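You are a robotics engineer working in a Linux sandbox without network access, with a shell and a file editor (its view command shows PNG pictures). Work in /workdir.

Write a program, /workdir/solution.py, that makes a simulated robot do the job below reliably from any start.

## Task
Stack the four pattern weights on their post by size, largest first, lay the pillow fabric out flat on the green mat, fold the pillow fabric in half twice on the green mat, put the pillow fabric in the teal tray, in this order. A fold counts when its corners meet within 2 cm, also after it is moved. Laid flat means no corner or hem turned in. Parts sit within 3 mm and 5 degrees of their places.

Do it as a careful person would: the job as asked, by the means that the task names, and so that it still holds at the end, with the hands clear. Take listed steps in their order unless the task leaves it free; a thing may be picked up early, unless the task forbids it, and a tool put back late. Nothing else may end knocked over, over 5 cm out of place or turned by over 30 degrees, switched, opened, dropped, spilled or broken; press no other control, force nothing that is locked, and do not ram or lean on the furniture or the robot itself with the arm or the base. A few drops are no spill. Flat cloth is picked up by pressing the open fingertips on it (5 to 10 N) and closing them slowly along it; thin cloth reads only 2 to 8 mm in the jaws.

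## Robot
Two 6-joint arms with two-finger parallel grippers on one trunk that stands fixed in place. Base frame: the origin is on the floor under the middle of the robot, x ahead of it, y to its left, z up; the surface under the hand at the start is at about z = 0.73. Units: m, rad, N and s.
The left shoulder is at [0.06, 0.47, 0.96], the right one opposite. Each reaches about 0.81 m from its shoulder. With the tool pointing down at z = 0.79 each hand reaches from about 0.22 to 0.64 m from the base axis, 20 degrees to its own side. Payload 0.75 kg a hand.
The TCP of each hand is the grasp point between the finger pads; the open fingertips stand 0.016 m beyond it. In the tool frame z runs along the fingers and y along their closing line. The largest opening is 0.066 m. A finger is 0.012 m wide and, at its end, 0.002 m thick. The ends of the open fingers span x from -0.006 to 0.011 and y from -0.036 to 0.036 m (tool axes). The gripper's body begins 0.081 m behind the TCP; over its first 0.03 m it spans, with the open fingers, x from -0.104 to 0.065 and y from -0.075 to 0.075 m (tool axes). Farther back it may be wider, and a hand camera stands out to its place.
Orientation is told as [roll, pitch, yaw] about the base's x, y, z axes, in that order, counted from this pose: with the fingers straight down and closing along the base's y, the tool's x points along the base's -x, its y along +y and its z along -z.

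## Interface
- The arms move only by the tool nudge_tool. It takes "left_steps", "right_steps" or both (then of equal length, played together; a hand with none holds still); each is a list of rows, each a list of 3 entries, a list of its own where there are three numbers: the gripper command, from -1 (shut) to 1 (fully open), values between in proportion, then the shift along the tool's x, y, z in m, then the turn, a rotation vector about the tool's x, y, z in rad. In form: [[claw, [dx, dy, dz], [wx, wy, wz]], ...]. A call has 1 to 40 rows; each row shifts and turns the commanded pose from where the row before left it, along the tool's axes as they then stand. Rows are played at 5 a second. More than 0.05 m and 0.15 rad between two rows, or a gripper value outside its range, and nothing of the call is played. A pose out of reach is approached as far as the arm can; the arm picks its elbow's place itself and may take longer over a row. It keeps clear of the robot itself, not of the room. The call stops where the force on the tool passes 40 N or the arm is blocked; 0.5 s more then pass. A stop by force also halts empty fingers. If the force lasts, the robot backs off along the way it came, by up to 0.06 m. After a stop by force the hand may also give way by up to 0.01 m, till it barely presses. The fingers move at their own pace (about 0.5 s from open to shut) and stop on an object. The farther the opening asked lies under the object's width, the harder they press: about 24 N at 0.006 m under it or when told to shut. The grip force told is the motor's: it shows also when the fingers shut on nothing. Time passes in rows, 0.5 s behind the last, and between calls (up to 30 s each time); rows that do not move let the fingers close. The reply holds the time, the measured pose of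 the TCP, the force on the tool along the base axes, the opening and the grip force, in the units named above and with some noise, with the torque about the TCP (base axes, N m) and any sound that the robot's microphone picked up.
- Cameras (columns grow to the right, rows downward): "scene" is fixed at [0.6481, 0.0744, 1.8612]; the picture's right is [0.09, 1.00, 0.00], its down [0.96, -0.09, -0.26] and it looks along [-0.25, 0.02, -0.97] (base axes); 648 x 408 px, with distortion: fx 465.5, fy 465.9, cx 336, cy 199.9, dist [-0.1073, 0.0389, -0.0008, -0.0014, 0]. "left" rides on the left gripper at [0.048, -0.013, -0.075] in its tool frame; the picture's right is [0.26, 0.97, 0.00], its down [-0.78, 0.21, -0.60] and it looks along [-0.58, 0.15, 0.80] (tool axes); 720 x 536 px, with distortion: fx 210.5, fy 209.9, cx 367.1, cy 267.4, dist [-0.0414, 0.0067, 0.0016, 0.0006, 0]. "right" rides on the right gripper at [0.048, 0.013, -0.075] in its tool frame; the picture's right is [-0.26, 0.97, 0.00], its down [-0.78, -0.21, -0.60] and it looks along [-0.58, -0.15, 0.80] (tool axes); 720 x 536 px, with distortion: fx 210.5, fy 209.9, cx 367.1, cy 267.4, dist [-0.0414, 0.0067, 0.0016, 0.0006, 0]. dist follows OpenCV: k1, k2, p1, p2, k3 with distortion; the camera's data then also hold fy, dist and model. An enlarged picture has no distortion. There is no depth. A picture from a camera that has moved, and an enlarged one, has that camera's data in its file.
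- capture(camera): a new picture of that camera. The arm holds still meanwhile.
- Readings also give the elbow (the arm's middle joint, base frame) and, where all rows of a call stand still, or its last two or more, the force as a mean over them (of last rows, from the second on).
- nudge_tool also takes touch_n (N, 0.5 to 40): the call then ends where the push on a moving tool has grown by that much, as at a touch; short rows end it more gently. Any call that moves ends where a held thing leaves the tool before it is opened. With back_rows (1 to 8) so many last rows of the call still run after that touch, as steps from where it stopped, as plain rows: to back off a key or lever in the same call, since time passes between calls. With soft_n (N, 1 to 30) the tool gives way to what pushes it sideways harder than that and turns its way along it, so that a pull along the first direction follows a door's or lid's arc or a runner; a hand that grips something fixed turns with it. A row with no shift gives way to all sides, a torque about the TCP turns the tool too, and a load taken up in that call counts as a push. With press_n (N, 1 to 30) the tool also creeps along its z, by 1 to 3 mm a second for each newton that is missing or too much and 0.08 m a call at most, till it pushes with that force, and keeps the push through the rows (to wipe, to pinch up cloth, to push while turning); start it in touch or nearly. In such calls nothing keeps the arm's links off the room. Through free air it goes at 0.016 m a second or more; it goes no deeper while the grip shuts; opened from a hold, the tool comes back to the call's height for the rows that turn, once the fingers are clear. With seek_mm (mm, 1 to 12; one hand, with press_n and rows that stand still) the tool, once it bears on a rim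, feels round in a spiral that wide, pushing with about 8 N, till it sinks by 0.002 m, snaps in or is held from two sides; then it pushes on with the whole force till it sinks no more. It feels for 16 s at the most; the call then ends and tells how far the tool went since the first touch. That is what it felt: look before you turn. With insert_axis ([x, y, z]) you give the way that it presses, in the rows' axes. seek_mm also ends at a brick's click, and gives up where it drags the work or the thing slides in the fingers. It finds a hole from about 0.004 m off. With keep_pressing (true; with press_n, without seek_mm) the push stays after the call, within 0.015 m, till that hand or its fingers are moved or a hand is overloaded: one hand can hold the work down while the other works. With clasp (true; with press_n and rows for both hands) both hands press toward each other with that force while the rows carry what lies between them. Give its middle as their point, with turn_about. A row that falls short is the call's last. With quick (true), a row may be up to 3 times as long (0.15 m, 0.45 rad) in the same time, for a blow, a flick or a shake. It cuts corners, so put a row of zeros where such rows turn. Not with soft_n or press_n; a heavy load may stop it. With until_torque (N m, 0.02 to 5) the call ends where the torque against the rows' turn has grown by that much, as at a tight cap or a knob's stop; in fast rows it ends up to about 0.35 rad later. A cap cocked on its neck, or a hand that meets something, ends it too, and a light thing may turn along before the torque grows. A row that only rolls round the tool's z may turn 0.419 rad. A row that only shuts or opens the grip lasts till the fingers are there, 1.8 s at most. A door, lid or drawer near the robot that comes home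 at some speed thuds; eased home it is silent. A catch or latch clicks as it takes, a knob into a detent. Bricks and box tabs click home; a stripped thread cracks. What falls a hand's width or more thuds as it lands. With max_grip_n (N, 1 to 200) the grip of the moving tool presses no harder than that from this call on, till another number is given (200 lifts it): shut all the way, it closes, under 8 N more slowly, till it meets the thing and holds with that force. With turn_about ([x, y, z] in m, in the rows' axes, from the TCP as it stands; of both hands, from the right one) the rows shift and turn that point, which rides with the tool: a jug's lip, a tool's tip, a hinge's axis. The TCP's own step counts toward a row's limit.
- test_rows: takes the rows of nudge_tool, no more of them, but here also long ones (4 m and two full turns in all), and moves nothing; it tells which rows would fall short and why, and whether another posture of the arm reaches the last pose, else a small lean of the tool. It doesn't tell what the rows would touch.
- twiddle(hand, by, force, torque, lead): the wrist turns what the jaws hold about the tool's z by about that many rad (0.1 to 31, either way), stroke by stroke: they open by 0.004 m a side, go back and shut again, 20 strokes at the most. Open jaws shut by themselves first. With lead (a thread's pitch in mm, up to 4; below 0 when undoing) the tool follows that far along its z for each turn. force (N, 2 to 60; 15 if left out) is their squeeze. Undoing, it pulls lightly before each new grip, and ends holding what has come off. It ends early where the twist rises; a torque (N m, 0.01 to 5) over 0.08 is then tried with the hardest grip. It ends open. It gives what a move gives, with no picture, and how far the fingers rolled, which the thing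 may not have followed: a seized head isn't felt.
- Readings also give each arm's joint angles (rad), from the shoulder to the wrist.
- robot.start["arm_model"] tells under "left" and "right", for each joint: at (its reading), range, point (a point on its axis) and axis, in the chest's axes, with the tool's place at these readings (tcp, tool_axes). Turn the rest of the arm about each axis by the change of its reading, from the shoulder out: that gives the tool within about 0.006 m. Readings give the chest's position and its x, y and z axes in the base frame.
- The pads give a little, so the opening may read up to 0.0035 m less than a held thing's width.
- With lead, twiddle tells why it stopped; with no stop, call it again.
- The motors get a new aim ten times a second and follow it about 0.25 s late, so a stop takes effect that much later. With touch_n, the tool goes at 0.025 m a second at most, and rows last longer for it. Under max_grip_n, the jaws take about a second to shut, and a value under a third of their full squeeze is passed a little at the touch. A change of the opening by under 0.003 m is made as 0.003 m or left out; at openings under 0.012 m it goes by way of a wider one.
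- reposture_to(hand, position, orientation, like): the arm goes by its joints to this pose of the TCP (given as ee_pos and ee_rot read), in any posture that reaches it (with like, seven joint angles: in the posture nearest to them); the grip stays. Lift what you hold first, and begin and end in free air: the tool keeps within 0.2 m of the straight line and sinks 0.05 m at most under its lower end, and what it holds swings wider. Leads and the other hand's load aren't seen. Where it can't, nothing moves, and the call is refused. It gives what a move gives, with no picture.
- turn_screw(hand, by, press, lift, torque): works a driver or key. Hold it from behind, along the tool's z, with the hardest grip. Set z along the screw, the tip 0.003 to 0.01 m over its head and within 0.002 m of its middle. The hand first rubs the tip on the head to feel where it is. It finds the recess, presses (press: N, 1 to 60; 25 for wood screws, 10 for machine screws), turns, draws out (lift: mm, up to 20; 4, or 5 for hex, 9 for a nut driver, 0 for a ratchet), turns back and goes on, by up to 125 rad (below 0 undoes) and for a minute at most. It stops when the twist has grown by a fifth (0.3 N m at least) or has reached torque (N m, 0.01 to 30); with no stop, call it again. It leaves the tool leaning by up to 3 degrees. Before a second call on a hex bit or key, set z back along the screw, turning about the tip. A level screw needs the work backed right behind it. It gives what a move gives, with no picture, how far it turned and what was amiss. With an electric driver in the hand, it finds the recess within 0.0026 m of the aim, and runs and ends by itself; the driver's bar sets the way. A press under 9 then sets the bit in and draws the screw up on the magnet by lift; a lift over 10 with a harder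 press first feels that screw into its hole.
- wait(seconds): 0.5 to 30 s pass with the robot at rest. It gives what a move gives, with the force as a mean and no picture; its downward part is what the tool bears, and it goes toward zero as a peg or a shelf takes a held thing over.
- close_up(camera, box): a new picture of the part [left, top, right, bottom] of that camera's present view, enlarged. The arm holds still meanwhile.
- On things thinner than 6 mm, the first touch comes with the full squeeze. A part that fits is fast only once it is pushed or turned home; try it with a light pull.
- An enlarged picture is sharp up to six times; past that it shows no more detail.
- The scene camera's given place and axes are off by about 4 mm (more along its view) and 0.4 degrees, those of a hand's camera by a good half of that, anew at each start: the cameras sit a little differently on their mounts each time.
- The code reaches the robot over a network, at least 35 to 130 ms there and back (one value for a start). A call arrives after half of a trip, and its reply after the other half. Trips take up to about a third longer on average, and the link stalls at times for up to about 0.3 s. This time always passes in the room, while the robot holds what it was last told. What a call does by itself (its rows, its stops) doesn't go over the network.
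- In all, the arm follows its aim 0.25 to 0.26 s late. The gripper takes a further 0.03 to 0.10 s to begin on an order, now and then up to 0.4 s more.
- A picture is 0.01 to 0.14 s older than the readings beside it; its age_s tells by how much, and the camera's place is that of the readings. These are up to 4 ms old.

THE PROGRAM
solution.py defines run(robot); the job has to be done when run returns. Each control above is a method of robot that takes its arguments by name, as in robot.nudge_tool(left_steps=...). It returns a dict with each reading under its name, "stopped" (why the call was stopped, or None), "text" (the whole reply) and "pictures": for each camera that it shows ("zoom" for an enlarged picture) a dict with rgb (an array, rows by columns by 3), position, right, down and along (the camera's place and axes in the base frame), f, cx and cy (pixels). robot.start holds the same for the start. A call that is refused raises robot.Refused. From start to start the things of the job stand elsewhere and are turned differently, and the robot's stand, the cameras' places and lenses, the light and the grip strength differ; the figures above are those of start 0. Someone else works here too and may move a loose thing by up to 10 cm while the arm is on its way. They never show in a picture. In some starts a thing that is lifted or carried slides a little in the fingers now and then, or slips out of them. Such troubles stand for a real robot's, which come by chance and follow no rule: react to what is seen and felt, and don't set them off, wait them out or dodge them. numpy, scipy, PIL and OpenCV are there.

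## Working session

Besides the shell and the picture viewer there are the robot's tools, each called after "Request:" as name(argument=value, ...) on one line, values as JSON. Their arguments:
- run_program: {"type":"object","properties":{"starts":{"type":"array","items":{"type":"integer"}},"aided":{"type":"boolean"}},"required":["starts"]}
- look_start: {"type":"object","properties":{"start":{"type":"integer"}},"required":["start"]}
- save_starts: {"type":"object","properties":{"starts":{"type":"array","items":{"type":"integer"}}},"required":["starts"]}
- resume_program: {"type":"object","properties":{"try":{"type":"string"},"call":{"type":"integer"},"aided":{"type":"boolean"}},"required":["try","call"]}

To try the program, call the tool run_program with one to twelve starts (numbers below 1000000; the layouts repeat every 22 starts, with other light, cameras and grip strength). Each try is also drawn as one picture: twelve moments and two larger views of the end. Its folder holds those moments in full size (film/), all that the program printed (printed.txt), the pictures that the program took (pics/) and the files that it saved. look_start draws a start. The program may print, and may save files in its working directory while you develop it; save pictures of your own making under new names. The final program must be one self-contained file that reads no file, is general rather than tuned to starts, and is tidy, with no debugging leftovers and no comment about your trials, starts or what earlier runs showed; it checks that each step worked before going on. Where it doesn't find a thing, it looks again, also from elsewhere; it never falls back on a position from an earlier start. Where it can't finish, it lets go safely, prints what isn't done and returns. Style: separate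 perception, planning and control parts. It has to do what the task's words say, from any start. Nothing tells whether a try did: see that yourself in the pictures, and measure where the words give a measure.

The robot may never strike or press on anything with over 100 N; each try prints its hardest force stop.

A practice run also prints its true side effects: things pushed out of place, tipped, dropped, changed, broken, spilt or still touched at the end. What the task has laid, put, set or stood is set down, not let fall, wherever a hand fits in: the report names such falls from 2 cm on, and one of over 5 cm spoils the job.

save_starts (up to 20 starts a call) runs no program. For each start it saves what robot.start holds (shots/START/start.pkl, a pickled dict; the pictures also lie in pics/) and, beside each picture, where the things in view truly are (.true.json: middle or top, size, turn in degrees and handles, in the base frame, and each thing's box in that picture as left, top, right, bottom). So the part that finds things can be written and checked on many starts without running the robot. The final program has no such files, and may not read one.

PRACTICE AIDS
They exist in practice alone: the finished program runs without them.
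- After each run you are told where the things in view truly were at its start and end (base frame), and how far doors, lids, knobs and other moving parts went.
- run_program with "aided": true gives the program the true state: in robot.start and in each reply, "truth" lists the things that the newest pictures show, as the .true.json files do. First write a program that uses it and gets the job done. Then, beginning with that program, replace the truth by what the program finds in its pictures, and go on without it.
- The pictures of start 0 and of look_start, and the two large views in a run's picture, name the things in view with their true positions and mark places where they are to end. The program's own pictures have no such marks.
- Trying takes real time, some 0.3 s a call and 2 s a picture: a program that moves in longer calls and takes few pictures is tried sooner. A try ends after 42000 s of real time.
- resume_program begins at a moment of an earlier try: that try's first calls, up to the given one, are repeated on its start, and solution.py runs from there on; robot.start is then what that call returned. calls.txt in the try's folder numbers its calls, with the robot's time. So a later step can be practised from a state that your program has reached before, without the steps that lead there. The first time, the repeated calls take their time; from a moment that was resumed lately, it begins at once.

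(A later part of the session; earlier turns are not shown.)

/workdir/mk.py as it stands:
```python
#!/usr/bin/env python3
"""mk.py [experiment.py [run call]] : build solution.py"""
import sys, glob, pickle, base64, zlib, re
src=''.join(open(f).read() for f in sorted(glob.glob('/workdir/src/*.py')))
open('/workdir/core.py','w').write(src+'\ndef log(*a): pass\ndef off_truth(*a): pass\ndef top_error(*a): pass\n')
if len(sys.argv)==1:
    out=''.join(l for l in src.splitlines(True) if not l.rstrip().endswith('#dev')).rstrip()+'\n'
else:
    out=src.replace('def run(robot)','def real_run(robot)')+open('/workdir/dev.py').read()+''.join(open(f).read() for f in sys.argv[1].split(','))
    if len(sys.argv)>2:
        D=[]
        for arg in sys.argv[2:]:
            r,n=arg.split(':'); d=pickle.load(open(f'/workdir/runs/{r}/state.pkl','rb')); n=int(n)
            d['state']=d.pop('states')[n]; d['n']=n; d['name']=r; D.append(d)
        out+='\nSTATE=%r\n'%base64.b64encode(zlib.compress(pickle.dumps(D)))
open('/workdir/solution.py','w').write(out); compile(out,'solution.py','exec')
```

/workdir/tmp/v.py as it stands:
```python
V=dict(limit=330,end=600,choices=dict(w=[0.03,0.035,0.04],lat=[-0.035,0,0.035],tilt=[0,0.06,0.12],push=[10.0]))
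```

```bash
cd /workdir; cat src/75_fabric*; cat src/20_fabric_view*
```

```text
def look_at_fabric(rig, table):
    """The fabric's silhouette, from an enlarged picture of wherever it lies."""
    for _ in range(3):
        extent = fabric_extent(rig.scene_view())
        if extent is not None:
            top = TopView(rig.scene_view(above(extent.grown(0.05).corners)), extent.middle,
                          length(extent.size) / 2 + 0.05, 0.001, table.floor_at(extent.middle) + 0.003)
            for patch in fabric_patches(top):
                fab(); log('   seen', round(top.area(patch), 4), Silhouette(top, patch).box)  #dev
                return Silhouette(top, patch)
    raise Mishap("the fabric is not to be seen")


def look_afresh(rig, table):
    """Take the hands out of the way and see how everything stands; tells the fabric's silhouette."""
    park(rig)
    survey(rig, table)
    return look_at_fabric(rig, table)


def take_tip(rig, table, hand, tip, bite, later):
    """Pinch a tip of the fabric after a close look at it; its middle line is to run in another direction later.

    Tells the grip."""
    arm, swing = rig.arms[hand], wrapped(bearing(later) - bearing(tip.inward))
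    pose, cost = plan_bite(arm, table, tip, bite, swing)
    if cost > 10:
        raise Mishap("a tip of the fabric is out of reach")
    if not travel(rig, {hand: pose}, bite.opening):
        raise Mishap("a hand was stopped on its way")
    if table.vessel_at(tip.place) == "basket":
        return gather(rig, hand, pose)
    tip = tip_near(rig.hand_view(hand), tip)
    closer, cost = plan_bite(arm, table, tip, bite, swing)
    log('closer', (1000 * (closer.point - pose.point)).round(), round(cost, 2))  #dev
    return grip_on(tip, pinch(rig, hand, closer if cost < 10 else pose))


def span_of(rig):
    return float(length(rig.goal("left").point - rig.goal("right").point))


def hang_from(rig, hand, place):
    """Lift the fabric clear of everything by one hand, and bring it over a place."""
    arm, start = rig.arms[hand], rig.goal(hand)
    rig.move({hand: [reaching(arm, np.maximum(start.point, above(start.point, 0.15)), facing_of(start)),
                     reaching(arm, above(arm.within(start.point, 0.58), 0.56)),
                     reaching(arm, above(arm.within(place, 0.7), 0.55))]}, speed=0.24, rest=2)


def set_down(rig, table):
    """Lay whatever fabric the hands hold on the mat, and let go of it."""
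    hands = [hand for hand in HANDS if rig.jaws[hand] <= FABRIC_GRIP]
    if len(hands) == 2:
        stations = [held_across(table.mat, -0.05, np.clip(span_of(rig), 0.22, 0.34), height) for height in (0.2, 0.02)]
        rig.move(plan_carry(rig.arms, table, {hand: facing_of(rig.goal(hand)) for hand in HANDS}, stations))
    elif hands:
        hand, = hands
        park(rig, [OTHER[hand]])
        hang_from(rig, hand, np.array([0.42, -0.15 * SIDE[hand]]))
        stations = [above(rig.goal(hand).point, 0.42)]
        stations += [above(table.mat.place((-0.05, SIDE[hand] * way)), height) for way, height in ((0.1, 0.1), (0.12, 0.02))]
        rig.move({hand: [reaching(rig.arms[hand], point) for point in stations]})
    if hands:
        let_go(rig, hands, 0.05)


def hold_out(rig, table, spot, grips, way, stations):
    """Carry the held edge of the fabric through stations, as it is to be laid down going ahead (1) or back (-1)."""
    ahead, across = spot.axes.T
    facings = {hand: heading(bearing(-way * ahead - SIDE[hand] * across) + grips[hand].skew) for hand in HANDS}
    carry(rig, table, facings, [held_across(spot, *station) for station in stations], 0.15, rest=2)
    fab()  #dev


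def sight_hanging_tip(rig, hand, twist):
    """Turn the hanging fabric, bring its lowest tip to the height of a level hand, and find it; None if it is gone."""
    arm, holder = rig.arms[hand], rig.arms[OTHER[hand]]
    top = rig.goal(OTHER[hand]).point
    region = Rectangle(top[:2], np.full(2, 0.22), bearing(arm.outward(top)))
    rig.move({hand: side_pose(arm, above(top, 0.28), 0.2)}, jaws={hand: FULL_OPENING})
    tip = hanging_tip([rig.hand_view(hand)], region._replace(size=region.size * [0, 1]), (0.01, 0.42))
    if tip is None:
        return None
    rise = min(TABLE_Z + 0.15 - tip.point[2], TABLE_Z + 0.63 - top[2])
    height = tip.point[2] + rise - TABLE_Z
    facing = heading(bearing(holder.outward(top)) + twist)
    rig.move({OTHER[hand]: reaching(holder, top + rise * UP, facing)}, rest=2)
    views = []
    for aside in (-0.13, 0.22, 0.03):
        rig.move({hand: side_pose(arm, above(top, height + 0.05), 0.15, SIDE[hand] * aside)}, rest=1)
        views.append(rig.hand_view(hand, np.concatenate([above(region.grown(-0.03).corners, height + way)
                                                         for way in (-0.05, 0.04)])))
    return hanging_tip(views, region, (max(height - 0.06, 0.08), height + 0.05))


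def take_hanging_corner(rig, hand):
    """Take the lowest corner of the fabric that hangs from the other hand, once it is turned edgeways
    to the jaws. Tells the way from grip to grip."""
    arm, holder, twist = rig.arms[hand], OTHER[hand], 0.0
    clear = side_pose(arm, above(rig.goal(holder).point, 0.28), 0.2)
    rig.swing(hand, clear)
    for tolerance in (0.55, 0.65, 0.9, 1.6, 1.6, 1.6):
        tip = sight_hanging_tip(rig, hand, twist)
        log('NOTE tip', tip_error(rig, hand, tip and tip.point))  #dev
        if tip is None:
            twist = wrapped(2 * (twist + 0.7)) / 2
            continue
        askew = wrapped(2 * (tip.plane - bearing(arm.outward(tip.point)))) / 2
        log('NOTE', round(np.degrees(askew)))  #dev
        twist = wrapped(2 * (twist - askew)) / 2 if abs(twist - askew) > 2.2 else twist - askew
        if abs(askew) > tolerance:
            continue
        grip = tip.point + HANGING_GRIP.offset[0] * UP
        rig.move({hand: [side_pose(arm, grip, back) for back in (0.09, 0.03)]})
        rig.hand_view(hand)  #dev
        rig.steer(hand, side_pose(arm, grip, -0.016))
        rig.set_jaws({hand: AIR_GRIP}, rows=3)
        log('PINCHED', hand, rig.opening(hand))  #dev
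        if rig.opening(hand) > AIR_GRIP + 0.0003:
            chord, grip = span_of(rig), grip + 0.05 * UP
            aslant = grip + (chord - 0.04) * unit([0, SIDE[holder], 1])
            rig.move({hand: side_pose(arm, grip), holder: reaching(rig.arms[holder], aslant, facing_of(rig.goal(holder)))})
            rig.swing(hand, side_pose(arm, grip + 0.02 * UP, lean=0.4))
            return chord
        rig.set_jaws({hand: FULL_OPENING})
        rig.move({hand: side_pose(arm, grip, 0.12)})
    rig.swing(hand, side_pose(arm, clear.point, lean=0.3))
    raise Mishap("no corner of the fabric hangs free")


def trail_next_corner(rig, table, spot, keepers, chord):
    """Trail the fabric away from the robot, and let go with a hand that can then take a better corner.

    Tells that hand and the corner, or None for a hidden one."""
    hand, span = OTHER[keepers[0]], np.clip(chord - 0.012, 0.24, 0.44)
    grips = {keepers[0]: HANGING_GRIP, hand: Grip(None, bearing(facing_of(rig.goal(hand))) + SIDE[hand] * np.pi / 2)}
    lane = Rectangle(np.array([0.3, spot.middle[1] / 2]), None, 0.0)
    hold_out(rig, table, lane, grips, 0, [(0.12, span - 0.01, 0.4), (0.0, span, 0.4)])
    hold_out(rig, table, lane, grips, 0, [(0.0, span, 0.37), (0.31, span, 0.09)])
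    keeper, corner = next_corner(rig.arms, table, look_at_fabric(rig, table), {hand: rig.goal(hand).point for hand in HANDS}, keepers)
    log('NOTE', round(1000 * chord), held_corners(rig), keeper[0], corner and which_corner(corner))  #dev
    hand = OTHER[keeper]
    carry(rig, table, {hand: facing_of(rig.goal(hand))}, [{hand: above(rig.goal(hand).point, 0.04)}])
    let_go(rig, [hand], 0.04)
    park(rig, [hand])
    return hand, corner


def shed(rig, table, spot, hand):
    """Stand the held hem on end under the hand that has just taken it, so that a flap that lay over it slides off."""
    carry(rig, table, {side: facing_of(rig.goal(side)) for side in HANDS},
          [{side: above(rig.goal(side).point, 0.14) for side in HANDS},
           {side: above(spot.place((-0.02, SIDE[side] * 0.06)), 0.55 if side == hand else 0.23) for side in HANDS}], rest=3)
    fab()  #dev


def unfurl(rig, table, spot, hand):
    """Open out the fabric that a hand holds by any point. The other hand takes the corner that hangs lowest,
    and one of them then takes the next corner. Till that gives them a long hem, they go on by turns."""
    grips = {}
    for _ in range(4):
        if Spy.t > KEEP.get('limit', 1e9): raise StepFailed('time')  #dev
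        hang_from(rig, hand, np.array([0.44, 0.03 * SIDE[hand]]))
        chord, grips[OTHER[hand]] = take_hanging_corner(rig, OTHER[hand]), HANGING_GRIP
        keepers = [OTHER[hand], hand] if hand in grips else [OTHER[hand]]
        hand, corner = trail_next_corner(rig, table, spot, keepers, chord)
        if corner is None:
            hand = OTHER[hand]
            continue
        grips[hand] = take_tip(rig, table, hand, corner, hem_bite(hand, -1), np.array([1.0, -SIDE[hand]]))
        shed(rig, table, spot, hand)
        seen = lay_out(rig, table, spot, grips, -1, HEM_SPAN + 0.015)
        if seen.is_spread():
            return
        if seen.depth(rig.goal(hand).point) < -0.09:
            hand = OTHER[hand]
        let_go(rig, [OTHER[hand]], 0.04)
        park(rig, [OTHER[hand]])
    raise Mishap("the fabric shows no long hem")


def trail_out(rig, table, spot, grips, way, stations):
    """Hang the fabric up by the long hem in the hands and lower it through stations."""
    carry(rig, table, {hand: facing_of(rig.goal(hand)) for hand in HANDS},
          [{hand: np.maximum(rig.goal(hand).point, above(rig.goal(hand).point, 0.14)) for hand in HANDS}])
    hold_out(rig, table, spot, grips, way, [(0.0, stations[0][1] - 0.005, 0.38), stations[0]])
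    hold_out(rig, table, spot, grips, way, stations[1:])


def lay_out(rig, table, spot, grips, way, span=HEM_SPAN):
    """Lay the fabric on its spot by the long hem in the hands, going ahead (1) or back (-1), and let go
    if it has spread. Tells its silhouette before that."""
    trail_out(rig, table, spot, grips, way, [(way * (0.14 - short), span, height) for short, height in landing(0.3, 0.024)])
    seen = look_at_fabric(rig, table)
    log('NOTE dis', round(1000 * seen.disorder(-way)), *map(which_corner, seen.hem(-way).values()))  #dev
    if seen.is_spread():
        unpinch(rig, table, grips, hem_corners(*spot.corners[list(Silhouette.HEMS[way])], way))
    return seen


def take_hem(rig, table, spot, seen, way):
    """Take the far (1) or the near (-1) hem by both its ends; tells the grips."""
    ahead, across = spot.axes.T
    grips = {}
    for hand, corner in seen.hem(way).items():
        grips[hand] = take_tip(rig, table, hand, corner, hem_bite(hand, way), -way * ahead - SIDE[hand] * across)
        if len(grips) == 1:
            rig.move({hand: shifted(rig.goal(hand), -0.03 * SIDE[hand] * across)})
    log('grips', grips)  #dev
    return grips


def smooth(rig, table, seen):
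    """Stretch slack lines and rub turned-in corners open, each once at most; tells the fabric's silhouette."""
    done = []
    while seen.is_spread():
        gaps(); log('NOTE', ''.join('xo'[int(o)] for o in seen.open_corners()), round(1000 * seen.deepest_dent()), round(1000 * table.mat.depth(seen.rim).min()))  #dev
        opened = seen.open_corners()
        slack = [line for line in (*seen.HEMS.values(), *seen.DIAGONALS)
                 if line not in done and seen.shortfall(line) > 0.012 and opened[list(line)].all()]
        tucked = [index for index in range(4) if index not in done and not opened[index]]
        if seen.worst_shortfall() > 0.04 or opened.sum() < 2:
            break
        if tucked:
            done.append(tucked[0])
            plan = plan_rub(rig.arms, table, seen, tucked[0])
            log('NOTE rub', tucked[0], plan is not None)  #dev
            if plan:
                rub(rig, *plan)
        elif slack and opened.all():
            done.append(max(slack, key=seen.shortfall))
            log('NOTE stretch', *done[-1])  #dev
            stroke(rig, table, plan_stretch(seen, done[-1]))
        else:
            break
        seen = look_afresh(rig, table)
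    return seen


def spread_out(rig, table, tried):
    """Get the fabric to lie flat on the mat, from whatever state it is in; tells its silhouette."""
    ways = []
    for _ in range(8):
        seen, spot = smooth(rig, table, look_afresh(rig, table)), plan_spot(table)
        if table.mat.depth(seen.rim).min() > -0.003 and seen.is_flat() and plan_crease_grips(rig.arms, table, seen):
            return seen
        if Spy.t > KEEP.get('limit', 1e9): raise StepFailed('time')  #dev
        way = plan_relay(rig.arms, table, seen, ways)
        if way:
            log('NOTE relay', way)  #dev
            ways.append(way)
            if not lay_out(rig, table, spot, take_hem(rig, table, spot, seen, way), way).is_spread():
                raise Mishap("a corner has slipped out")
        else:
            hand, tip = plan_heap_grip(rig.arms, table, seen, tried)
            ways.clear()
            tried.append(tip.place)
            take_tip(rig, table, hand, tip, HEAP_BITE, tip.inward)
            unfurl(rig, table, spot, hand)
    raise Mishap("the fabric does not lie flat")


def orange_coloured(rgb):
    hue, saturation, _ = hue_saturation_value(rgb)
    glaring = (rgb[..., 0] > 225) & (rgb[..., 1] < 0.8 * rgb[..., 0])  # the red is cut off, so the colour pales
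    return (hue > 5) & (hue < 28) & (saturation > 0.4) & (tint(rgb) > 0.13) | glaring & (saturation > 0.3)


def print_of(rgb):
    """The print's figure: high on its lavender leaves, low on its orange ground."""
    light = np.log(np.float32(rgb) + 12)
    return cv2.GaussianBlur(light[..., 2] - light[..., 0], (0, 0), 1.5)


def best_match(picture, pattern):
    """How well a pattern fits into a picture at best, and at which row and column."""
    _, score, _, (column, row) = cv2.minMaxLoc(cv2.matchTemplate(picture, pattern, cv2.TM_CCOEFF_NORMED))
    return score, row, column


def millimetres(grid):
    """A grid that is told in millimetres, as a two-way array of places."""
    return 0.001 * np.moveaxis(grid, 0, -1)


def printed(top):
    """Where a map shows the orange and lavender print."""
    _, saturation, value = hue_saturation_value(top.rgb)
    tints, orange = tint(top.rgb), orange_coloured(top.rgb)
    if top.area(orange) < 2e-4:
        return np.zeros_like(orange)
    bright = value > 0.4 * np.median(value[orange])
    mask = (tints > np.median(tints[orange]) - 0.27) & (bright | (saturation > 0.35))
    mask &= cv2.dilate(np.uint8(orange & bright), top.disc(0.036)) > 0
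    return top.opened(top.closed(mask, 0.003), 0.003)


def fabric_patches(top):
    """The parts of a map that show the print, largest first."""
    return top.patches(printed(top), 4e-4)


def mirror_line(view, place, across):
    """How far the fabric's middle line passes from a place, in a direction across it; None if it does not show.

    The print is mirrored about that line."""
    top = TopView(view, place, 0.09, 0.001, 0.002)
    figure, shown = print_of(top.rgb), cv2.erode(np.uint8(printed(top)), top.disc(0.004))
    layers, matches = np.dstack([figure, shown]), []
    for slant in np.linspace(-0.16, 0.16, 9):
        axes = heading(bearing(across) + slant + np.array([0, np.pi / 2]))
        strip = top.sample(place[:2] + millimetres(np.mgrid[-60:61, -50:51:2]) @ axes, layers)
        for offset in range(-25, 26):
            ahead, behind = strip[63 + offset:96 + offset], strip[25 + offset:58 + offset][::-1]
            both = ahead[..., 1] * behind[..., 1] > 0.99
            if both.sum() > 250:
                matches.append((np.corrcoef(ahead[both, 0], behind[both, 0])[0, 1], offset, slant))
    score, offset, slant = max(matches, default=(0, 0, 0))
    log('NOTE axis', round(score, 2), offset, round(slant, 2))  #dev
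    return 0.001 * offset if score > 0.6 else None


Tip = namedtuple("Tip", "place inward angle")


def hem_corners(right, left, way):
    """The corners at the ends of a far (1) or a near (-1) hem, by the hand on their side."""
    across = unit(left - right)
    return {hand: Tip(place, unit(way * leftward(across) - SIDE[hand] * across), np.pi / 2)
            for hand, place in (("right", right), ("left", left))}


class Silhouette:
    """The fabric's outline on the table."""

    SPACING = 0.002
    HEMS = {-1: (0, 3), 1: (1, 2)}  # the near and the far one, as lines from a right corner to a left one
    DIAGONALS = ((0, 2), (1, 3))
    OPEN_CORNER = 0.026  # the most bluntness that an open corner shows

    def __init__(self, top, patch):
        self.top = top
        self.area = top.area(patch)
        self.middle = top.places[patch].mean(0)
        rim = ndimage.gaussian_filter1d(top.outline(patch), 1.5, axis=0, mode="wrap")
        run = np.r_[0, np.cumsum(length(np.diff(rim, axis=0)))]
        self.rim = np.stack([np.interp(np.arange(0, run[-1], self.SPACING), run, part) for part in rim.T], -1)
        self.box = Rectangle.around(self.rim)

    def depth(self, place):
        """How far a place lies inside the outline; negative outside."""
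        return cv2.pointPolygonTest(np.float32(self.rim), (float(place[0]), float(place[1])), True)

    def stretch(self, place, distance):
        """The rim from a place on for some way: anticlockwise, or back if the distance is negative."""
        steps = np.arange(int(abs(distance) / self.SPACING) + 1) * int(np.sign(distance))
        return self.rim[(np.argmin(length(self.rim - place)) + steps) % len(self.rim)]

    def tip_at(self, place):
        ahead, behind = (unit(self.stretch(place, way)[-1] - place) for way in (0.045, -0.045))
        angle = (bearing(behind) - bearing(ahead)) % (2 * np.pi)
        return Tip(place, heading(bearing(ahead) + angle / 2), angle)

    def tip_toward(self, direction):
        return self.tip_at(self.rim[np.argmax(self.rim @ direction)])

    def tips(self):
        """The outline's pointed places, anticlockwise."""
        angles = np.array([self.tip_at(place).angle for place in self.rim])
        sharpest = angles == ndimage.minimum_filter1d(angles, 31, mode="wrap")
        return [self.tip_at(place) for place in self.rim[sharpest & (angles < 2.3)]]

    def corners(self):
        """The four outermost tips: near right, far right, far left, near left."""
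        return [self.tip_toward(outward) for outward in self.box.diagonals]

    def nearest(self, place):
        return self.rim[np.argmin(length(self.rim - place[:2]))]

    def rim_toward(self, direction):
        """Where a line from the middle leaves the outline."""
        return self.rim[np.argmax(unit(self.rim - self.middle) @ direction)]

    def hem(self, way):
        """The corners of the far (1) or the near (-1) hem, by the hand on their side."""
        return hem_corners(*(self.corners()[index].place for index in self.HEMS[way]), way)

    def bluntness(self, place, outward):
        """How broad a corner's very end is: a corner that is turned in or under ends in a straight edge."""
        end = self.rim[length(self.rim - place) < 0.05] - place
        ways = heading(bearing(outward) + np.linspace(-0.2, 0.2, 5))
        return max(np.ptp(end[end @ way > (end @ way).max() - 0.003] @ leftward(way)) for way in ways)

    def corner_print(self, index):
        """The print in a corner by the millimetre; rows run along the long hem."""
        hems = [self.stretch(self.corners()[index].place, way * (-1) ** index)[12:] for way in (-0.07, 0.07)]
        axes = np.array([unit(hem[-1] - hem[0]) for hem in hems])
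        normals = leftward(axes.T).T
        meeting = np.linalg.lstsq(normals, np.sum(normals * np.mean(hems, axis=1), axis=1), rcond=None)[0]
        return print_of(self.top.sample(meeting + millimetres(np.mgrid[:125, :54]) @ axes))

    def corner_figure(self):
        """The print that all four corners show."""
        return np.median([self.corner_print(index) for index in range(4)], axis=0)

    def open_corners(self):
        """Which corners lie open. The print is mirrored, so an open corner shows the same figure as another."""
        prints = [self.corner_print(index)[4:50, 4:50] for index in range(4)]
        likeness = [max(best_match(other, own[3:-3, 3:-3])[0] for other in prints if other is not own) for own in prints]
        bluntness = [self.bluntness(corner.place, outward) for corner, outward in zip(self.corners(), self.box.diagonals)]
        return (np.array(likeness) > 0.55) & (np.array(bluntness) < self.OPEN_CORNER)

    def shortfall(self, line):
        """By how much two corners lie nearer to each other than on the flat fabric."""
        flat, corners = Rectangle(self.middle, FABRIC_SIZE, 0.0).corners, self.corners()
        return length(flat[line[0]] - flat[line[1]]) - length(corners[line[0]].place - corners[line[1]].place)

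    def worst_shortfall(self):
        return max(self.shortfall((index - 1, index)) for index in range(4))

    def disorder(self, way):
        """Zero for a far (1) or near (-1) hem that lies at full length with open corners, and more the worse it lies."""
        line = self.HEMS[way]
        return 0.03 * np.sum(~self.open_corners()[list(line)]) + max(self.shortfall(line) - 0.02, 0)

    def deepest_dent(self):
        """How far the rim falls back behind the straight lines from corner to corner."""
        places = np.array([corner.place for corner in self.corners()])
        return max(-self.depth(place) for place in np.linspace(places, np.roll(places, 1, axis=0), 30).reshape(-1, 2))

    def is_spread(self):
        return self.area > 0.09 and min(map(self.shortfall, self.HEMS.values())) < 0.075

    def is_folded(self):
        return not self.is_spread() and self.area > 0.82 * self.box.size.prod()

    def is_flat(self):
        """The near hem has to be the straightest, as the first fold will hide it."""
        return (self.area > 0.972 * FABRIC_SIZE.prod() and self.open_corners().all() and self.deepest_dent() < 0.017
                and self.worst_shortfall() < 0.02 and self.shortfall(self.HEMS[-1]) < 0.014)


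def tip_near(view, tip, spread=0.022):
    """A tip of the fabric as a closer picture shows it; as it was, if it is not to be seen."""
    top = TopView(view, tip.place, 0.13, 0.001, 0.002)
    for patch in fabric_patches(top)[:1]:
        rim = Silhouette(top, patch).rim
        near = rim[length(rim - tip.place) < spread]
        if len(near):
            return tip._replace(place=near[np.argmin(near @ tip.inward)])
    return tip


def lower_layers_end(strip, figure):
    """On which side and how far the lower layer stands out at the end of a strip that lies with its hems on the far
    side; None if the upper layer's corners are not at the strip's."""
    right, left = (best_match(strip.corner_print(index)[:74], figure[8:56, 10:44]) for index in strip.HEMS[1])
    log('NOTE ends', np.round([right, left], 2).tolist())  #dev
    if min(right[0], left[0]) < 0.8:
        return None
    return "right" if right[1] > left[1] else "left", 0.001 * abs(right[1] - left[1])


# Where the four corners of a packet lie, and the ways from there along its long and its short hems.
LooseCorner = namedtuple("LooseCorner", "place axes")


def loose_corner(packet, side):
    """The loose corner of a packet that lies with its closed end to the left, and was folded open on a given side."""
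    axes = np.array([packet.box.axes[:, 1], -SIDE[side] * packet.box.axes[:, 0]])
    return LooseCorner(packet.tip_toward(-axes.sum(0)).place, axes)


def outermost_corners(rim, corner):
    """The corners that stand out at a packet's loose corner, from the one farthest along to the one farthest across."""
    rim = rim[length(rim - corner.place) < 0.035]
    return rim[np.argmin(rim @ corner.axes.T @ [[1, 1, 0.35], [0.35, 1, 1]], axis=0)]


def corners_in(view, corner, floor):
    """The outermost corners as a close picture shows them; None if it does not."""
    top = TopView(view, corner.place, 0.06, 0.0005, floor + 0.003)
    for patch in fabric_patches(top)[:1]:
        return above(outermost_corners(top.outline(patch), corner), floor + 0.001)
    return None


def print_place(view, corner, figure, first, last):
    """Find the rows of a flat corner's figure between two distances from its short hem on a packet. Tells how well
    they fit, how many millimetres along and across the loose corner they put their own, and how they are turned."""
    def fit(yaw):
        places = corner.place + millimetres(np.mgrid[first - 20:last + 34, -16:84]) @ corner.axes @ turn(yaw * UP)[:2, :2]
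        score, along, across = best_match(print_of(view.sample(above(places, 0.008))), figure[first:last, 4:])
        return score, along - 20, across - 20, yaw

    return max(map(fit, np.linspace(-0.2, 0.2, 9)))


def uppermost_corner(views, corner, figure):
    """The corner of a packet's uppermost layer, found by laying the print of a flat corner on it; None if it does not show."""
    def surface(along, across, yaw, height, sag, curl, flap):
        """The points of a corner, by the millimetre, that sags and then curls up toward its short hem, most at its tip."""
        rows, columns = grid = np.mgrid[:60, :36]
        slopes = (np.interp(rows, [19, 25, 41, 47], [curl, sag, sag, 0.0])
                  + flap * np.interp(rows, [19, 25], [1, 0]) * np.interp(columns, [0, 24], [1, 0]))
        short, rise = (np.cumsum(part[::-1], axis=0)[::-1] for part in (1 - np.cos(slopes), np.sin(slopes)))
        places = millimetres(grid + np.array([along + short, across + 0 * short])) @ corner.axes @ turn(yaw * UP)[:2, :2]
        return above(corner.place + places) + 0.001 * (height + rise[..., None]) * UP

    def misfit(shape):
        shown = [print_of(view.sample(surface(*shape))) for view in views]
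        return -np.mean([np.corrcoef(seen[part].ravel(), figure[part].ravel())[0, 1]
                         for seen, part in product(shown, (np.s_[2:16, 2:18], np.s_[2:25, 2:36], np.s_[2:60, 2:36]))])

    log('NOTE ruck', np.round(print_place(views[0], corner, figure, 45, 125), 2).tolist())  #dev
    if print_place(views[0], corner, figure, 45, 125)[0] < 0.6:  # it is rucked, and the next layer shows in its place
        return None
    flat = print_place(views[0], corner, figure, 26, 76)[1:]
    first = np.array(min((flat + rest for rest in product((4, 8, 12, 16), (-0.4, -0.1, 0.2), np.arange(-0.5, 1.3, 0.25), (0,))),
                         key=misfit))
    simplex = np.vstack([first, first + np.diag([1.5, 1.5, 0.04, 2, 0.15, 0.15, 0.2])])
    fit = minimize(misfit, first, method="Nelder-Mead", options=dict(initial_simplex=simplex, xatol=0.01))
    log('NOTE fit', round(-fit.fun, 2), fit.x[3:].round(1))  #dev
    return surface(*fit.x)[0, 0] if fit.fun < -0.78 else None


def fabric_extent(view):
    """A rectangle around the fabric, wherever it is on the table; None if it is not to be seen."""
    top = TopView(view, WORK_AREA.middle, 0.75, 0.002, 0.02)
    patches = [patch for patch in fabric_patches(top)
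               if top.area(patch) > 0.004 and WORK_AREA.depth(top.places[patch].mean(0)) > 0]
    return Rectangle.around(top.outline(patches[0])) if patches else None


# The lowest point of hanging fabric, and the bearing along which the fabric lies flat just above it.
HangingTip = namedtuple("HangingTip", "point plane")


def hanging_tip(views, region, heights):
    """The lowest tip of fabric that hangs over a region, between two heights, as all the pictures
    allow it; None if none hangs there."""
    step = 0.003
    local = np.array(list(product(*(np.arange(-half, half + step / 2, step) for half in region.size / 2))))
    points = np.array([above(region.place(local), height) for height in np.arange(*heights, step)])
    masks = [cv2.erode(cv2.dilate(255 * np.uint8(orange_coloured(view.rgb)), np.ones((13, 13))), np.ones((9, 9)))
             for view in views]
    filled = np.all([view.sample(points, mask) > 127 for view, mask in zip(views, masks)], axis=0)
    levels = np.nonzero(filled.any(1))[0]
    levels = max(np.split(levels, 1 + np.nonzero(np.diff(levels) * step > 0.025)[0]), key=len)
    if len(levels) * step < 0.015:
        return None
    lowest, body = points[levels[0]][filled[levels[0]]][0], points[filled]
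    end = body[(length(body - lowest) < 0.05) & (body[:, 2] < lowest[2] + 0.023), :2]
    middle = body[length(body - lowest) < 0.025, :2].mean(0)
    sights = np.array([bearing(middle - view.pose.point[:2]) for view in views])
    widths = np.ptp(end @ leftward(heading(sights).T), axis=0)
    planes = np.linspace(0, np.pi, 36, endpoint=False)
    misfit = length(0.004 + 0.044 * np.abs(np.sin(planes[:, None] - sights)) - widths)
    return HangingTip(np.r_[middle, lowest[2]], planes[np.argmin(misfit)])
```

```bash
cd /workdir; cat src/55_hands*; cat e38.py; sed -n 1,60p src/00_head*
```

```text
def travel(rig, poses, opening=None, rest=0):
    """Go over everything on the table to above the given poses."""
    paths = {}
    for hand, pose in poses.items():
        paths[hand] = [end if end.point[2] > TABLE_Z + TRAVEL_HEIGHT else Pose(above(end.point, TRAVEL_HEIGHT), end.axes)
                       for end in (rig.goal(hand), pose)]
    return rig.move(paths, speed=0.23, jaws=None if opening is None else dict.fromkeys(poses, opening), rest=rest)


def lead(rig, paths, **options):
    """Move hands that have the fabric; a stop on the way is a mishap."""
    if not rig.move(paths, **options):
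        raise Mishap("a hand was stopped on its way")


def carry(rig, table, facings, stations, speed=0.2, rest=0):
    """Lead the hands that hold the fabric through stations."""
    lead(rig, plan_carry(rig.arms, table, facings, stations), speed=speed, rest=rest)


def press_down(rig, poses, push=PINCH_PUSH):
    """Set the fingertips of one or both hands down with a push; False if they are stopped on the way."""
    if max(rig.goal(hand).point[2] - pose.point[2] for hand, pose in poses.items()) > 0.025:
        rig.move({hand: raised(pose, 0.012) for hand, pose in poses.items()})
    touches = {hand: shifted(pose, rig.miss(hand)[:2]) for hand, pose in poses.items()}
    for again in range(4):
        aims = {hand: [touch, rig.arms[hand].pressing(touch, rig.aim[hand], push)][bool(again):] for hand, touch in touches.items()}
        if not rig.move(aims, speed=0.06):
            return False
        where(rig, *aims)  #dev
        errors = {hand: rig.tip(hand).point[2] - touch.point[2] for hand, touch in touches.items()}
        touches = {hand: raised(touches[hand], error) for hand, error in errors.items() if abs(error) > 0.0015}
        if not touches:
            break
    return True


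def sweep(rig, ends, opening):
    """Draw fingertips that bear on the fabric along the table to their ends."""
    for _ in range(2):
        rig.move({hand: shifted(rig.goal(hand), end - rig.tip(hand).point[:2]) for hand, end in ends.items()},
                 speed=0.04, jaws=dict.fromkeys(ends, opening))
        where(rig)  #dev
    [rig.hand_view(h) for h in ends if KEEP.get('peek')]  #dev


def close_along(rig, hands, shift, opening):
    """Open or shut the jaws slowly, while the hands go along the table by some shift; False if they are stopped."""
    return rig.move({hand: [shifted(rig.goal(hand), share * shift) for share in np.linspace(0, 1, 9)[1:]] for hand in hands},
                    jaws=dict.fromkeys(hands, opening))


def lift_off(rig, hands):
    rig.move({hand: Pose(rig.tip(hand).point + 0.07 * UP, rig.goal(hand).axes) for hand in hands}, speed=0.15)


def gather(rig, hand, pose):
    """Take hold of the uppermost fold of a heap: a bunch of folds would tangle in the jaws."""
    for height in np.arange(0.031, 0.0, -0.008):
        rig.set_jaws({hand: HEAP_BITE.opening})
        rig.move({hand: raised(pose, height)}, speed=0.12)
        where(rig, hand); rig.hand_view(hand)  #dev
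        rig.set_jaws({hand: AIR_GRIP}, rows=4)
        log('PINCHED', hand, rig.opening(hand))  #dev
        if rig.opening(hand) > 0.005:
            let_go(rig, [hand], 0.02)
            raise Mishap("the jaws have caught more than a fold")
        if rig.opening(hand) > 0.0015:
            break
    rig.move({hand: raised(pose, height + 0.03)}, speed=0.1)
    rig.hand_view(hand)  #dev


def pinch(rig, hand, pose):
    """Gather a pleat of the uppermost layer between the fingertips; tells where they were set down."""
    press_down(rig, {hand: pose})
    grip = rig.tip(hand)
    rig.set_jaws({hand: FABRIC_GRIP})
    rig.move({hand: raised(pose, 0.035)}, speed=0.1)
    log('PINCHED', hand, rig.opening(hand)); rig.hand_view(hand)  #dev
    return grip


def let_go(rig, hands, opening):
    """Open the jaws and draw the fingers straight up."""
    rig.set_jaws(dict.fromkeys(hands, opening))
    lift_off(rig, hands)


def unpinch(rig, table, grips, corners):
    """Set the held corners of a hem down in their places.

    The hands come down toward each other, so that the loose ends trail out behind them and are not
    turned under. The opening fingers then draw the pleats out flat."""
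    across = unit(corners["left"].place - corners["right"].place)
    ends = {hand: plan_release(rig.arms[hand], table, grips[hand], corners[hand]) for hand in HANDS}
    rig.move({hand: raised(shifted(end, -0.008 * SIDE[hand] * across), 0.02) for hand, end in ends.items()}, speed=0.12)
    pleats = {hand: end for hand, end in ends.items() if grips[hand] is not HANGING_GRIP}
    press_down(rig, {hand: shifted(end, -0.034 * SIDE[hand] * across) for hand, end in pleats.items()})
    for hand, end in pleats.items():
        sweep(rig, {hand: end.point[:2] + 0.003 * SIDE[hand] * across}, PLEAT_WIDTH)
    lift_off(rig, pleats)
    for hand in set(ends) - set(pleats):
        rig.move({hand: raised(ends[hand], 0.004)}, speed=0.1)
        let_go(rig, [hand], FULL_OPENING)


def unscoop(rig, hands, outward, opening):
    """Let go of a crease by drawing the outer fingers away, so that it falls outward."""
    poses = {hand: rig.goal(hand) for hand in hands}
    rig.move({hand: Pose(point + np.copysign(opening / 2, axes[:2, 1] @ outward) * axes[:, 1], axes)
              for hand, (point, axes) in poses.items()}, 0.04, dict.fromkeys(hands, opening))
    lift_off(rig, hands)


def swivel(rig, paths, opening):
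    """Turn folded fabric on the mat under the fingertips."""
    starts = {hand: path[0] for hand, path in paths.items()}
    if not (travel(rig, starts, opening) and press_down(rig, starts, 7.5)):
        raise Mishap("a hand was stopped on its way")
    rig.move({hand: [Pose(pose.point + rig.goal(hand).point - path[0].point, pose.axes) for pose in path[1:]]
              for hand, path in paths.items()}, speed=0.06)
    where(rig)  #dev
    lift_off(rig, paths)
    rig.move({hand: shifted(rig.goal(hand), -0.08 * rig.arms[hand].outward(path[-1].point)) for hand, path in paths.items()})


def rub(rig, hand, shift, starts, push=1.5):
    """Hold the fabric down with one hand, and let the other one's fingertips slide lightly over it."""
    if travel(rig, starts, STROKING_JAWS):
        press_down(rig, {OTHER[hand]: starts[OTHER[hand]]}, 11.0)
        press_down(rig, {hand: starts[hand]}, push)
        rig.move({hand: shifted(rig.goal(hand), shift)}, speed=0.04)
        lift_off(rig, HANDS)


def stroke(rig, table, strokes, push=PINCH_PUSH):
    """Shift the fabric under the fingertips of one or both hands; a stroke tells a place and a shift."""
    plans = {hand: plan_stroke(rig.arms[hand], table, *path) for hand, path in strokes.items()}
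    poses = {hand: pose for hand, (pose, _) in plans.items()}
    if max(cost for _, cost in plans.values()) < 10 and travel(rig, poses, STROKING_JAWS):
        press_down(rig, poses, push)
        sweep(rig, {hand: rig.tip(hand).point[:2] + shift for hand, (_, shift) in strokes.items()}, STROKING_JAWS)
        lift_off(rig, strokes)


def main(robot):
    rig=Rig(robot); table=Table(calibrate(rig)); KEEP.update(limit=V.get('limit',300),again=V.get('again',0),seed=V.get('seed',0)); CHOICES.update(V.get('choices',{})); P.update(V.get('P',{}))
    try:
        if V.get('weights'):
            stack_weights(rig,table); Q=np.array(Spy.truth['weight post']['centre'])
            log('NOTE W',[ss(1000*(np.array(Spy.truth[n+' pattern weight']['centre'])-[*Q[:2],0.73])) for n in ('large','medium','small','tiny')])
        put_fabric_away(rig,table,[]); log('NOTE DONE',round(Spy.t))
    except StepFailed as e: log('NOTE FAILED',e)
"""Stack the pattern weights on their post, then spread, fold and put away the pillow fabric.

Parts, in order: geometry, perception (pictures to places), planning (places to
hand poses), control (hand poses to robot calls) and the job that ties them up.

All places are told in the base frame as pinned to the cutting mat: its inch grid
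is the target against which the scene camera and both arms are calibrated.
"""
import re
from collections import namedtuple
from itertools import product

import cv2
import numpy as np
from scipy import ndimage
from scipy.interpolate import interp1d
from scipy.optimize import least_squares, minimize
from scipy.spatial.transform import Rotation

STEPS = ("stack the weights on their post", "lay the fabric out flat", "fold it in half twice", "put it in the teal tray")
FABRIC_ROUNDS = 24
PATIENCE = 4800.0  # the time after which no further round is begun
HANDS = ("left", "right")
OTHER = {"left": "right", "right": "left"}
SIDE = {"left": 1.0, "right": -1.0}
TABLE_Z = 0.73
GRID_PITCH = 0.0254
MAT_SIZE = np.array([0.42, 0.52])
MAT_WARMTH = -0.22  # the logarithm of its red over its blue, in white light
FULL_OPENING = 0.066
FINGERTIP = np.array([0.003, 0.0, 0.0155])  # from the TCP, in tool axes
FABRIC_SIZE = np.array([0.31, 0.435])
STRIP_SIZE = FABRIC_SIZE * [0.5, 1]  # folded once
PACKET_SIZE = FABRIC_SIZE / 2  # folded twice
CORNERS_MEET = 0.0185  # the 2 cm that a fold may be off, less what measuring it may miss
LOWEST_CORNER = np.array([0.008, 0.005])  # the first fold hides it so far inside the next one, along and across
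WEIGHT_DIAMETERS = (0.058, 0.050, 0.042, 0.034)
WEIGHT_THICKNESS = 0.014
WEIGHT_HOLE = 0.011
WEIGHT_UNDER_TIPS = 0.0025  # how far a held weight stands out below the fingertips
POST_BASE_DIAMETER = 0.09
POST_BASE_HEIGHT = 0.012
POST_HEIGHT = 0.084
TRAVEL_HEIGHT = 0.125
PINCH_PUSH = 4.5
FABRIC_GRIP = 0.002  # the opening that holds the fabric without creasing it for good
AIR_GRIP = 0.0008  # the opening that holds a single corner
STROKING_JAWS = 0.006
PLEAT_WIDTH = 0.048  # how much of a hem a pinch gathers
HEM_SPAN = 0.35  # between two hands that hold a long hem taut by its gathered ends
TOOL_DOWN = np.diag([-1.0, 1.0, -1.0])
UP = np.array([0.0, 0.0, 1.0])


class StepFailed(Exception):
    """A step of the job cannot be completed."""


class Mishap(StepFailed):
    """The fabric has not gone as meant, and has to be taken up afresh."""
```

```bash
cd /workdir; cat e39.py; cat dev.py | head -150; cat v.sh
```

```text
def rel(side,order):
    f=Spy.truth['pillow fabric']; C=1000*np.array(f['own_corners']); return C
def main(robot):
    rig=Rig(robot); table=Table(calibrate(rig)); KEEP.update(limit=V.get('limit',300),seed=V.get('seed',0)); CHOICES.update(V.get('choices',{})); P.update(V.get('P',{}))
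    try:
        flat=spread_out(rig,table,[]); log('NOTE FLAT',round(Spy.t)); figure=flat.corner_figure(); KEEP['figure']=figure
        side,overhang=turn_strip(rig,table,fold_lengthwise(rig,table,flat),figure)
        turn_packet(rig,table,fold_crosswise(rig,table,side,overhang))
        try: even_corners(rig,table,side,figure,kinked=True)
        except Mishap as e: log('NOTE MISHAP',e)
        (c1,c2),(c0,_),(c3,_)=KEEP['rel']
        while Spy.t<V['end']:
            seen=look_afresh(rig,table); draw(rig); corner=loose_corner(seen,side); R=corner.axes
            st=lambda:(TC3()[[c0,c3,c1],:2]-TC3()[c2,:2])@R.T
            A=st(); ahead,way=seen.box.axes.T; w=P['w']
            pose=plan_scoop(rig.arms['left'],table,seen,w)
            place=seen.nearest(seen.rim_toward(way)+P['lat']*R[1])+(0.005-w/2)*way
            pose=Pose(np.r_[place,pose.point[2]],turn(-P['tilt']*np.r_[ahead,0])@pose.axes)
            travel(rig,{'left':pose},w)
            pleat=PACKET_PLEAT._replace(width=w,push=P['push']); follow=-w/2*way
            press_down(rig,{'left':pose},pleat.push); rig.hand_view('left')
            close_along(rig,['left'],follow,pleat.grip)
            rig.move({'left':raised(shifted(pose,follow),0.012)},speed=0.05,rest=2); o=rig.opening('left'); rig.hand_view('left'); rig.scene_view(); B=st()
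            press_down(rig,{'left':shifted(pose,follow)}); close_along(rig,['left'],-follow,w); rig.move({'left':raised(pose,0.03)},speed=0.1); rig.hand_view('left')
            log('NOTE SCOOP',w,P['lat'],P['tilt'],P['push'],o,ss(A),ss(B-A),ss(st()-A),round(1000*Spy.truth['pillow fabric']['top_z']-730))
    except StepFailed as e: log('NOTE FAILED',e)


# ---------------------------------------------------------------- development hooks
import pickle, time, base64, zlib, traceback
np.set_printoptions(precision=4, suppress=True, linewidth=220)
_LOG = open('log.txt', 'w'); _VIEWS = []; _T0 = time.time()
def log(*a): print(f'[{Spy.n} {Spy.t:.0f}s {time.time()-_T0:.0f}r]', *a, file=_LOG, flush=True)
class Spy:
    n = 0; t = 0.; truth = {}; rig = None; states = {}
    def __init__(s, robot): s._r = robot; s.start = robot.start; s.Refused = robot.Refused; Spy.truth = {t['name']: t for t in robot.start.get('truth', [])}
    def __getattr__(s, name):
        def call(**kw):
            Spy.n += 1
            r = getattr(s._r, name)(**kw); Spy.t = r.get('t', Spy.t)
            Spy.truth.update({t['name']: t for t in r.get('truth', [])})
            extra = [l for l in r['text'].split('\n') if not l.startswith(('t:', 'left_', 'right_', 'chest', 'left joints', 'right joints', 'taken', 'stops so far')) and 'of its own' not in l]
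            if extra: log('   >>', name, extra)
            if Spy.rig is not None:
                d = {k: v for k, v in Spy.rig.__dict__.items() if k in ('command', 'aim', 'lead', 'jaws', 'reading', 'adrift')}
                if 't' in r: d['reading'] = r
                d['reading'] = {k: v for k, v in d['reading'].items() if k not in ('pictures', 'truth', 'text', 'arm_model')}
                d['command'] = {h: tuple(p) for h, p in d['command'].items()}
                Spy.states[Spy.n] = pickle.dumps(d)
            return r
        return call
def _spy_view(name):
    plain = getattr(Rig, name)
    def f(self, *a, **k):
        v = plain(self, *a, **k)
        _VIEWS.append(dict(n=Spy.n, kind=name, hand=a[0] if a and isinstance(a[0], str) else None, pose=tuple(v.pose), focal=v.focal, centre=v.centre, distortion=v.distortion,
                           png=cv2.imencode('.jpg', v.rgb, [cv2.IMWRITE_JPEG_QUALITY, 96, cv2.IMWRITE_JPEG_SAMPLING_FACTOR, cv2.IMWRITE_JPEG_SAMPLING_FACTOR_444])[1], tips={h: tuple(self.tip(h)) for h in HANDS}, opening={h: self.opening(h) for h in HANDS}, truth=dict(Spy.truth)))
        return v
    setattr(Rig, name, f)
_spy_view('hand_view'); _spy_view('scene_view')
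_plain_init = Rig.__init__
def _init(self, robot): _plain_init(self, robot); Spy.rig = self
Rig.__init__ = _init
def where(rig, *hands):
    for h in hands or HANDS:
        t, g = rig.tip(h), rig.goal(h)
        log('  ', h, t.point, 'err', (1000 * (t.point - g.point)).round(1), np.degrees(turn_vector(t.axes @ g.axes.T)).round(1), 'F', rig.reading[h + '_wrist_force'], 'o', rig.opening(h), 'q', rig.angles(h).round(2))
def fab():
    f = Spy.truth.get('pillow fabric')
    if f: log('   fabric', f['own_corners'], 'open', f['lies_open'], 'top', f['top_z'], {k: v for k, v in f.items() if k not in ('name', 'corners', 'own_corners', 'lies_open', 'top_z', 'centre')}); return np.array(f['own_corners'])
def off_truth(name, p):
    name = {0.058: 'large', 0.05: 'medium', 0.042: 'small', 0.034: 'tiny'}[name] + ' pattern weight' if not isinstance(name, str) else {'basket': 'remnant basket', 'weight tray': 'pattern weight tray'}.get(name, name)
    if name in Spy.truth and 'off' in KEEP: return 'off', (1000 * (p - KEEP['off'][:2] - Spy.truth[name]['centre'][:2])).round(1).tolist(), Spy.truth[name]['centre'][2]
KEEP = {}
def restore(robot):
    D = pickle.loads(zlib.decompress(base64.b64decode(STATE)))
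    key = lambda r: np.r_[r['t'], r['left_ee_pos'], r['right_ee_pos']]
    d = min(D, key=lambda d: np.abs(key(pickle.loads(d['state'])['reading']) - key(robot.start)).sum()); Spy.which = D.index(d) if 0 else [x is d for x in D].index(True)
    log('resumed', d['name'], d['n'], key(pickle.loads(d['state'])['reading']) - key(robot.start))
    real = robot.start; robot.start = d['start']
    for p in robot.start['pictures'].values(): p['rgb'] = np.zeros(p['rgb'], np.uint8)
    rig = Rig(robot); rig.__dict__.update(pickle.loads(d['state'])); rig.command = {h: Pose(*p) for h, p in rig.command.items()}
    for h in HANDS: rig.arms[h].errors = d['errors'][h]
    rig.gains = d.get('gains', rig.gains)
    rig.scene.pose = Pose(*d['scene']); Spy.n = d['n']; KEEP.update(d['keep'])
    return rig, Rectangle(*KEEP['mat'])
def run(robot):
    spy = Spy(robot)
    try: main(spy)
    except BaseException: log(traceback.format_exc()); print(traceback.format_exc()[-600:])
    rig = Spy.rig; st = dict(spy.start); st['pictures'] = {c: {**p, 'rgb': p['rgb'].shape} for c, p in st['pictures'].items()}
    pickle.dump(dict(start=st, states=Spy.states, errors={h: rig.arms[h].errors for h in HANDS}, scene=tuple(rig.scene.pose), gains=rig.gains, keep=KEEP), open('state.pkl', 'wb'))
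    pickle.dump(_VIEWS, open('views.pkl', 'wb')); log('end')
FOCALS=[465,328,323,335,377,316,358,452,301,287,336,358,420,373,321,294,409,330,454,510,494,323]
def variant(rig, starts):
    return int(np.argmin([abs(FOCALS[s] + 0.5 - rig.scene.focal[0]) for s in starts]))
def true_obstacles():
    out = []; off = KEEP['off'][:2]
    for name, size, h in (('teal tray', None, 0.04), ('remnant basket', None, 0.06), ('pattern weight tray', None, 0.012), ('weight post', 0.088, 0.012), ('weight post', 0.05, 0.084)):
        t = Spy.truth.get(name)
        if t: out.append(Obstacle(Rectangle.around(Rectangle(np.array(t['centre'][:2]) + off, np.array([size, size] if size else t['size'][:2]), 0 if size else np.radians(t['yaw'])).corners), h))
        else: log('no truth of', name)
    return out
def gaps():
    if not Spy.truth: return
    C = np.array(Spy.truth['pillow fabric']['own_corners']); D = 1000 * length(C[:, None] - C[None]); log('   GAPS', [int(D[a, b]) for a, b in ((0, 1), (1, 2), (2, 3), (3, 0), (0, 2), (1, 3))])

def held_corners(rig):
    if not Spy.truth: return ''
    C=np.array(Spy.truth['pillow fabric']['own_corners'])+KEEP['off']
    return ' '.join(f"{h[0]}{np.argmin(d)}:{1000*d.min():.0f}" for h in HANDS for d in [length(C-rig.tip(h).point)])
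def tip_error(rig,h,tip):
    if not Spy.truth: return tip
    C=np.array(Spy.truth['pillow fabric']['own_corners'])+KEEP['off']; k=np.argmin(C[:,2]); top=rig.tip(OTHER[h]).point
    return str((1000*(top[2]-C[:,2])).round().astype(int).tolist()).replace(' ','')+('None' if tip is None else str((1000*(tip-C[k])@turn(bearing(rig.arms[h].outward(top))*UP)).round().astype(int).tolist()).replace(' ',''))
def which_corner(tip):
    if not Spy.truth: return ''
    d=length(TC()-tip.place); return f'c{np.argmin(d)}:{1000*d.min():.0f}'
def TC(): return np.array(Spy.truth['pillow fabric']['own_corners'])[:,:2]+KEEP['off'][:2]
def cg(tag=''):
    if not Spy.truth: return
    C=np.array(Spy.truth['pillow fabric']['own_corners']); C=1000*(C-[0,0,.73]); D=length(C[:,None]-C[None])
    if D.max()>200: out=pairs()
    else: out=[int(D.max())]+(C-[*C[:,:2].mean(0),0]).round().astype(int).tolist()
    log('NOTE',tag+str(out).replace(' ',''))
def mark():
    if Spy.truth: C=np.array(Spy.truth['pillow fabric']['own_corners']); k=sorted(np.argsort(C[:,2])[:2],key=lambda i:C[i,1]); KEEP['mark']=(k,C[k,:2])
def moved():
    if Spy.truth: k,B=KEEP['mark']; log('NOTE mv'+str((1000*(np.array(Spy.truth['pillow fabric']['own_corners'])[k,:2]-B)).round().astype(int).tolist()).replace(' ',''))
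def top_error(place):
    if not Spy.truth: return ''
    C=np.array(Spy.truth['pillow fabric']['own_corners'])+KEEP['off']; k=np.argmax(C[:,2]-(length(C[:,:2]-place)>0.06))
    return str((1000*(place-C[k,:2])).round().astype(int).tolist()).replace(' ','')
def resumed(robot):
    rig,mat=restore(robot); table=Table(mat); view=rig.scene_view()
    for name,t in (('teal tray','teal tray'),('basket','remnant basket'),('weight tray','pattern weight tray')):
        table.see_vessel(view,name,np.array(Spy.truth[t]['centre'][:2]) if t in Spy.truth else np.array([.65,.33]),0.1)
    survey(rig,table); return rig,table
def polar(tag):
    f=Spy.truth['pillow fabric']; C=1000*np.array(f['own_corners']); m=C[:,:2].mean(0); r=unit(m-1000*np.array(f['centre'][:2]))
    P=(C[:,:2]-m)@np.array([r,leftward(r)]).T; s=lambda v:str(v.round().astype(int).tolist()).replace(' ','')
    log('NOTE',tag,int(length(C[:,None]-C[None]).max()),'r'+s(P[:,0]),'t'+s(P[:,1]),'z'+s(C[:,2]-730))
def modes(tag):
    if not Spy.truth: return
    f=Spy.truth['pillow fabric']; C=1000*np.array(f['own_corners']); m=C[:,:2].mean(0); r=unit(m-1000*np.array(f['centre'][:2]))
    P=(C[:,:2]-m)@np.array([r,leftward(r)*KEEP.get('tsign',1)]).T; s=lambda v:str(v.round().astype(int).tolist()).replace(' ','')
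    M=np.array([[1,-1,-1,1],[-1,-1,1,1],[1,-1,1,-1]])/2   # half c0c3 - c1c2, inner - outer, skew
    log('NOTE',tag,int(length(C[:,None]-C[None]).max()),'r'+s(M@P[:,0])+'t'+s(M@P[:,1])+'z%d'%(C[:,2].max()-730))
def TC3(): return 1000*np.array(Spy.truth['pillow fabric']['own_corners'])
def ss(v): return str(np.round(v).astype(int).tolist()).replace(' ','')
def pairs(): C=TC3(); return ss(C[0]-C[1])+ss(C[3]-C[2])
P=dict(b1=0.002,t1=0.,bl=0.002,br=0.002,inset=0.025,lean=0.5,swing=0)
CHOICES={}
def draw(rig):
    rng=KEEP.setdefault('rng',np.random.default_rng(int(rig.scene.focal[0]*100)+KEEP.get('seed',0)))
    for k,v in CHOICES.items(): P[k]=v[rng.integers(len(v))]
    log('NOTE P',' '.join(f'{k}={P[k]}' for k in CHOICES))
def swing_test(rig,fold):
    g={h:rig.goal(h) for h in HANDS}
    if P['swing'] and fold is FIRST_FOLD and g['left'].point[2]>0.85:
        cg('pre'); rig.move({h:[raised(shifted(g[h],[d,0]),0.02) for d in [0,-0.092]*4] for h in HANDS},speed=0.24,rest=4); rig.move(g,speed=0.1,rest=3)
def true_slant():
    if not Spy.truth: return ''
    d=TC()[1]-TC()[3]; return np.sign(d[0]*d[1])
def halves():
    C=TC3(); j=int(np.argsort(length(C-C[0]))[1]); KEEP['H']=np.array([1 if i in (0,j) else -1 for i in range(4)]); KEEP['L']=np.array([1 if i in (0,4-j) else -1 for i in range(4)])
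    KEEP['L']*=1 if KEEP['L']@C[:,2]>0 else -1
def md(tag,r):
    """modes along r (from the crease to the ends) and t (from the first crease to the hems): half, outer-inner, skew"""
    C=TC3(); r=unit(np.array(r,float)); t=leftward(r); t=t*np.sign(t@(C[:,:2].mean(0)-1000*np.array(Spy.truth['pillow fabric']['centre'][:2])))
    H=KEEP['H']*(1 if KEEP['H']@C[:,2]>0 else -1); M=np.array([H,KEEP['L'],[1,-1,1,-1]])/2
    log('NOTE',tag,int(length(C[:,None]-C[None]).max()),'r'+ss(M@C[:,:2]@r)+'t'+ss(M@C[:,:2]@t)+'z'+ss(C[:,2]-730))
def two(tag):
    if not Spy.truth: return
    C=TC3(); j=np.argsort(length(C-C[0]))[1]; k,l=[i for i in (1,2,3) if i!=j]; log('NOTE',tag,f'0-{j}'+ss(C[0]-C[j])+f'{k}-{l}'+ss(C[k]-C[l]))

#!/bin/bash
# v.sh experiment 'variant' run:call...
e=$1; echo "V=$2" > tmp/v.py; shift; shift; ./mk.py $e,tmp/v.py "$@"
```

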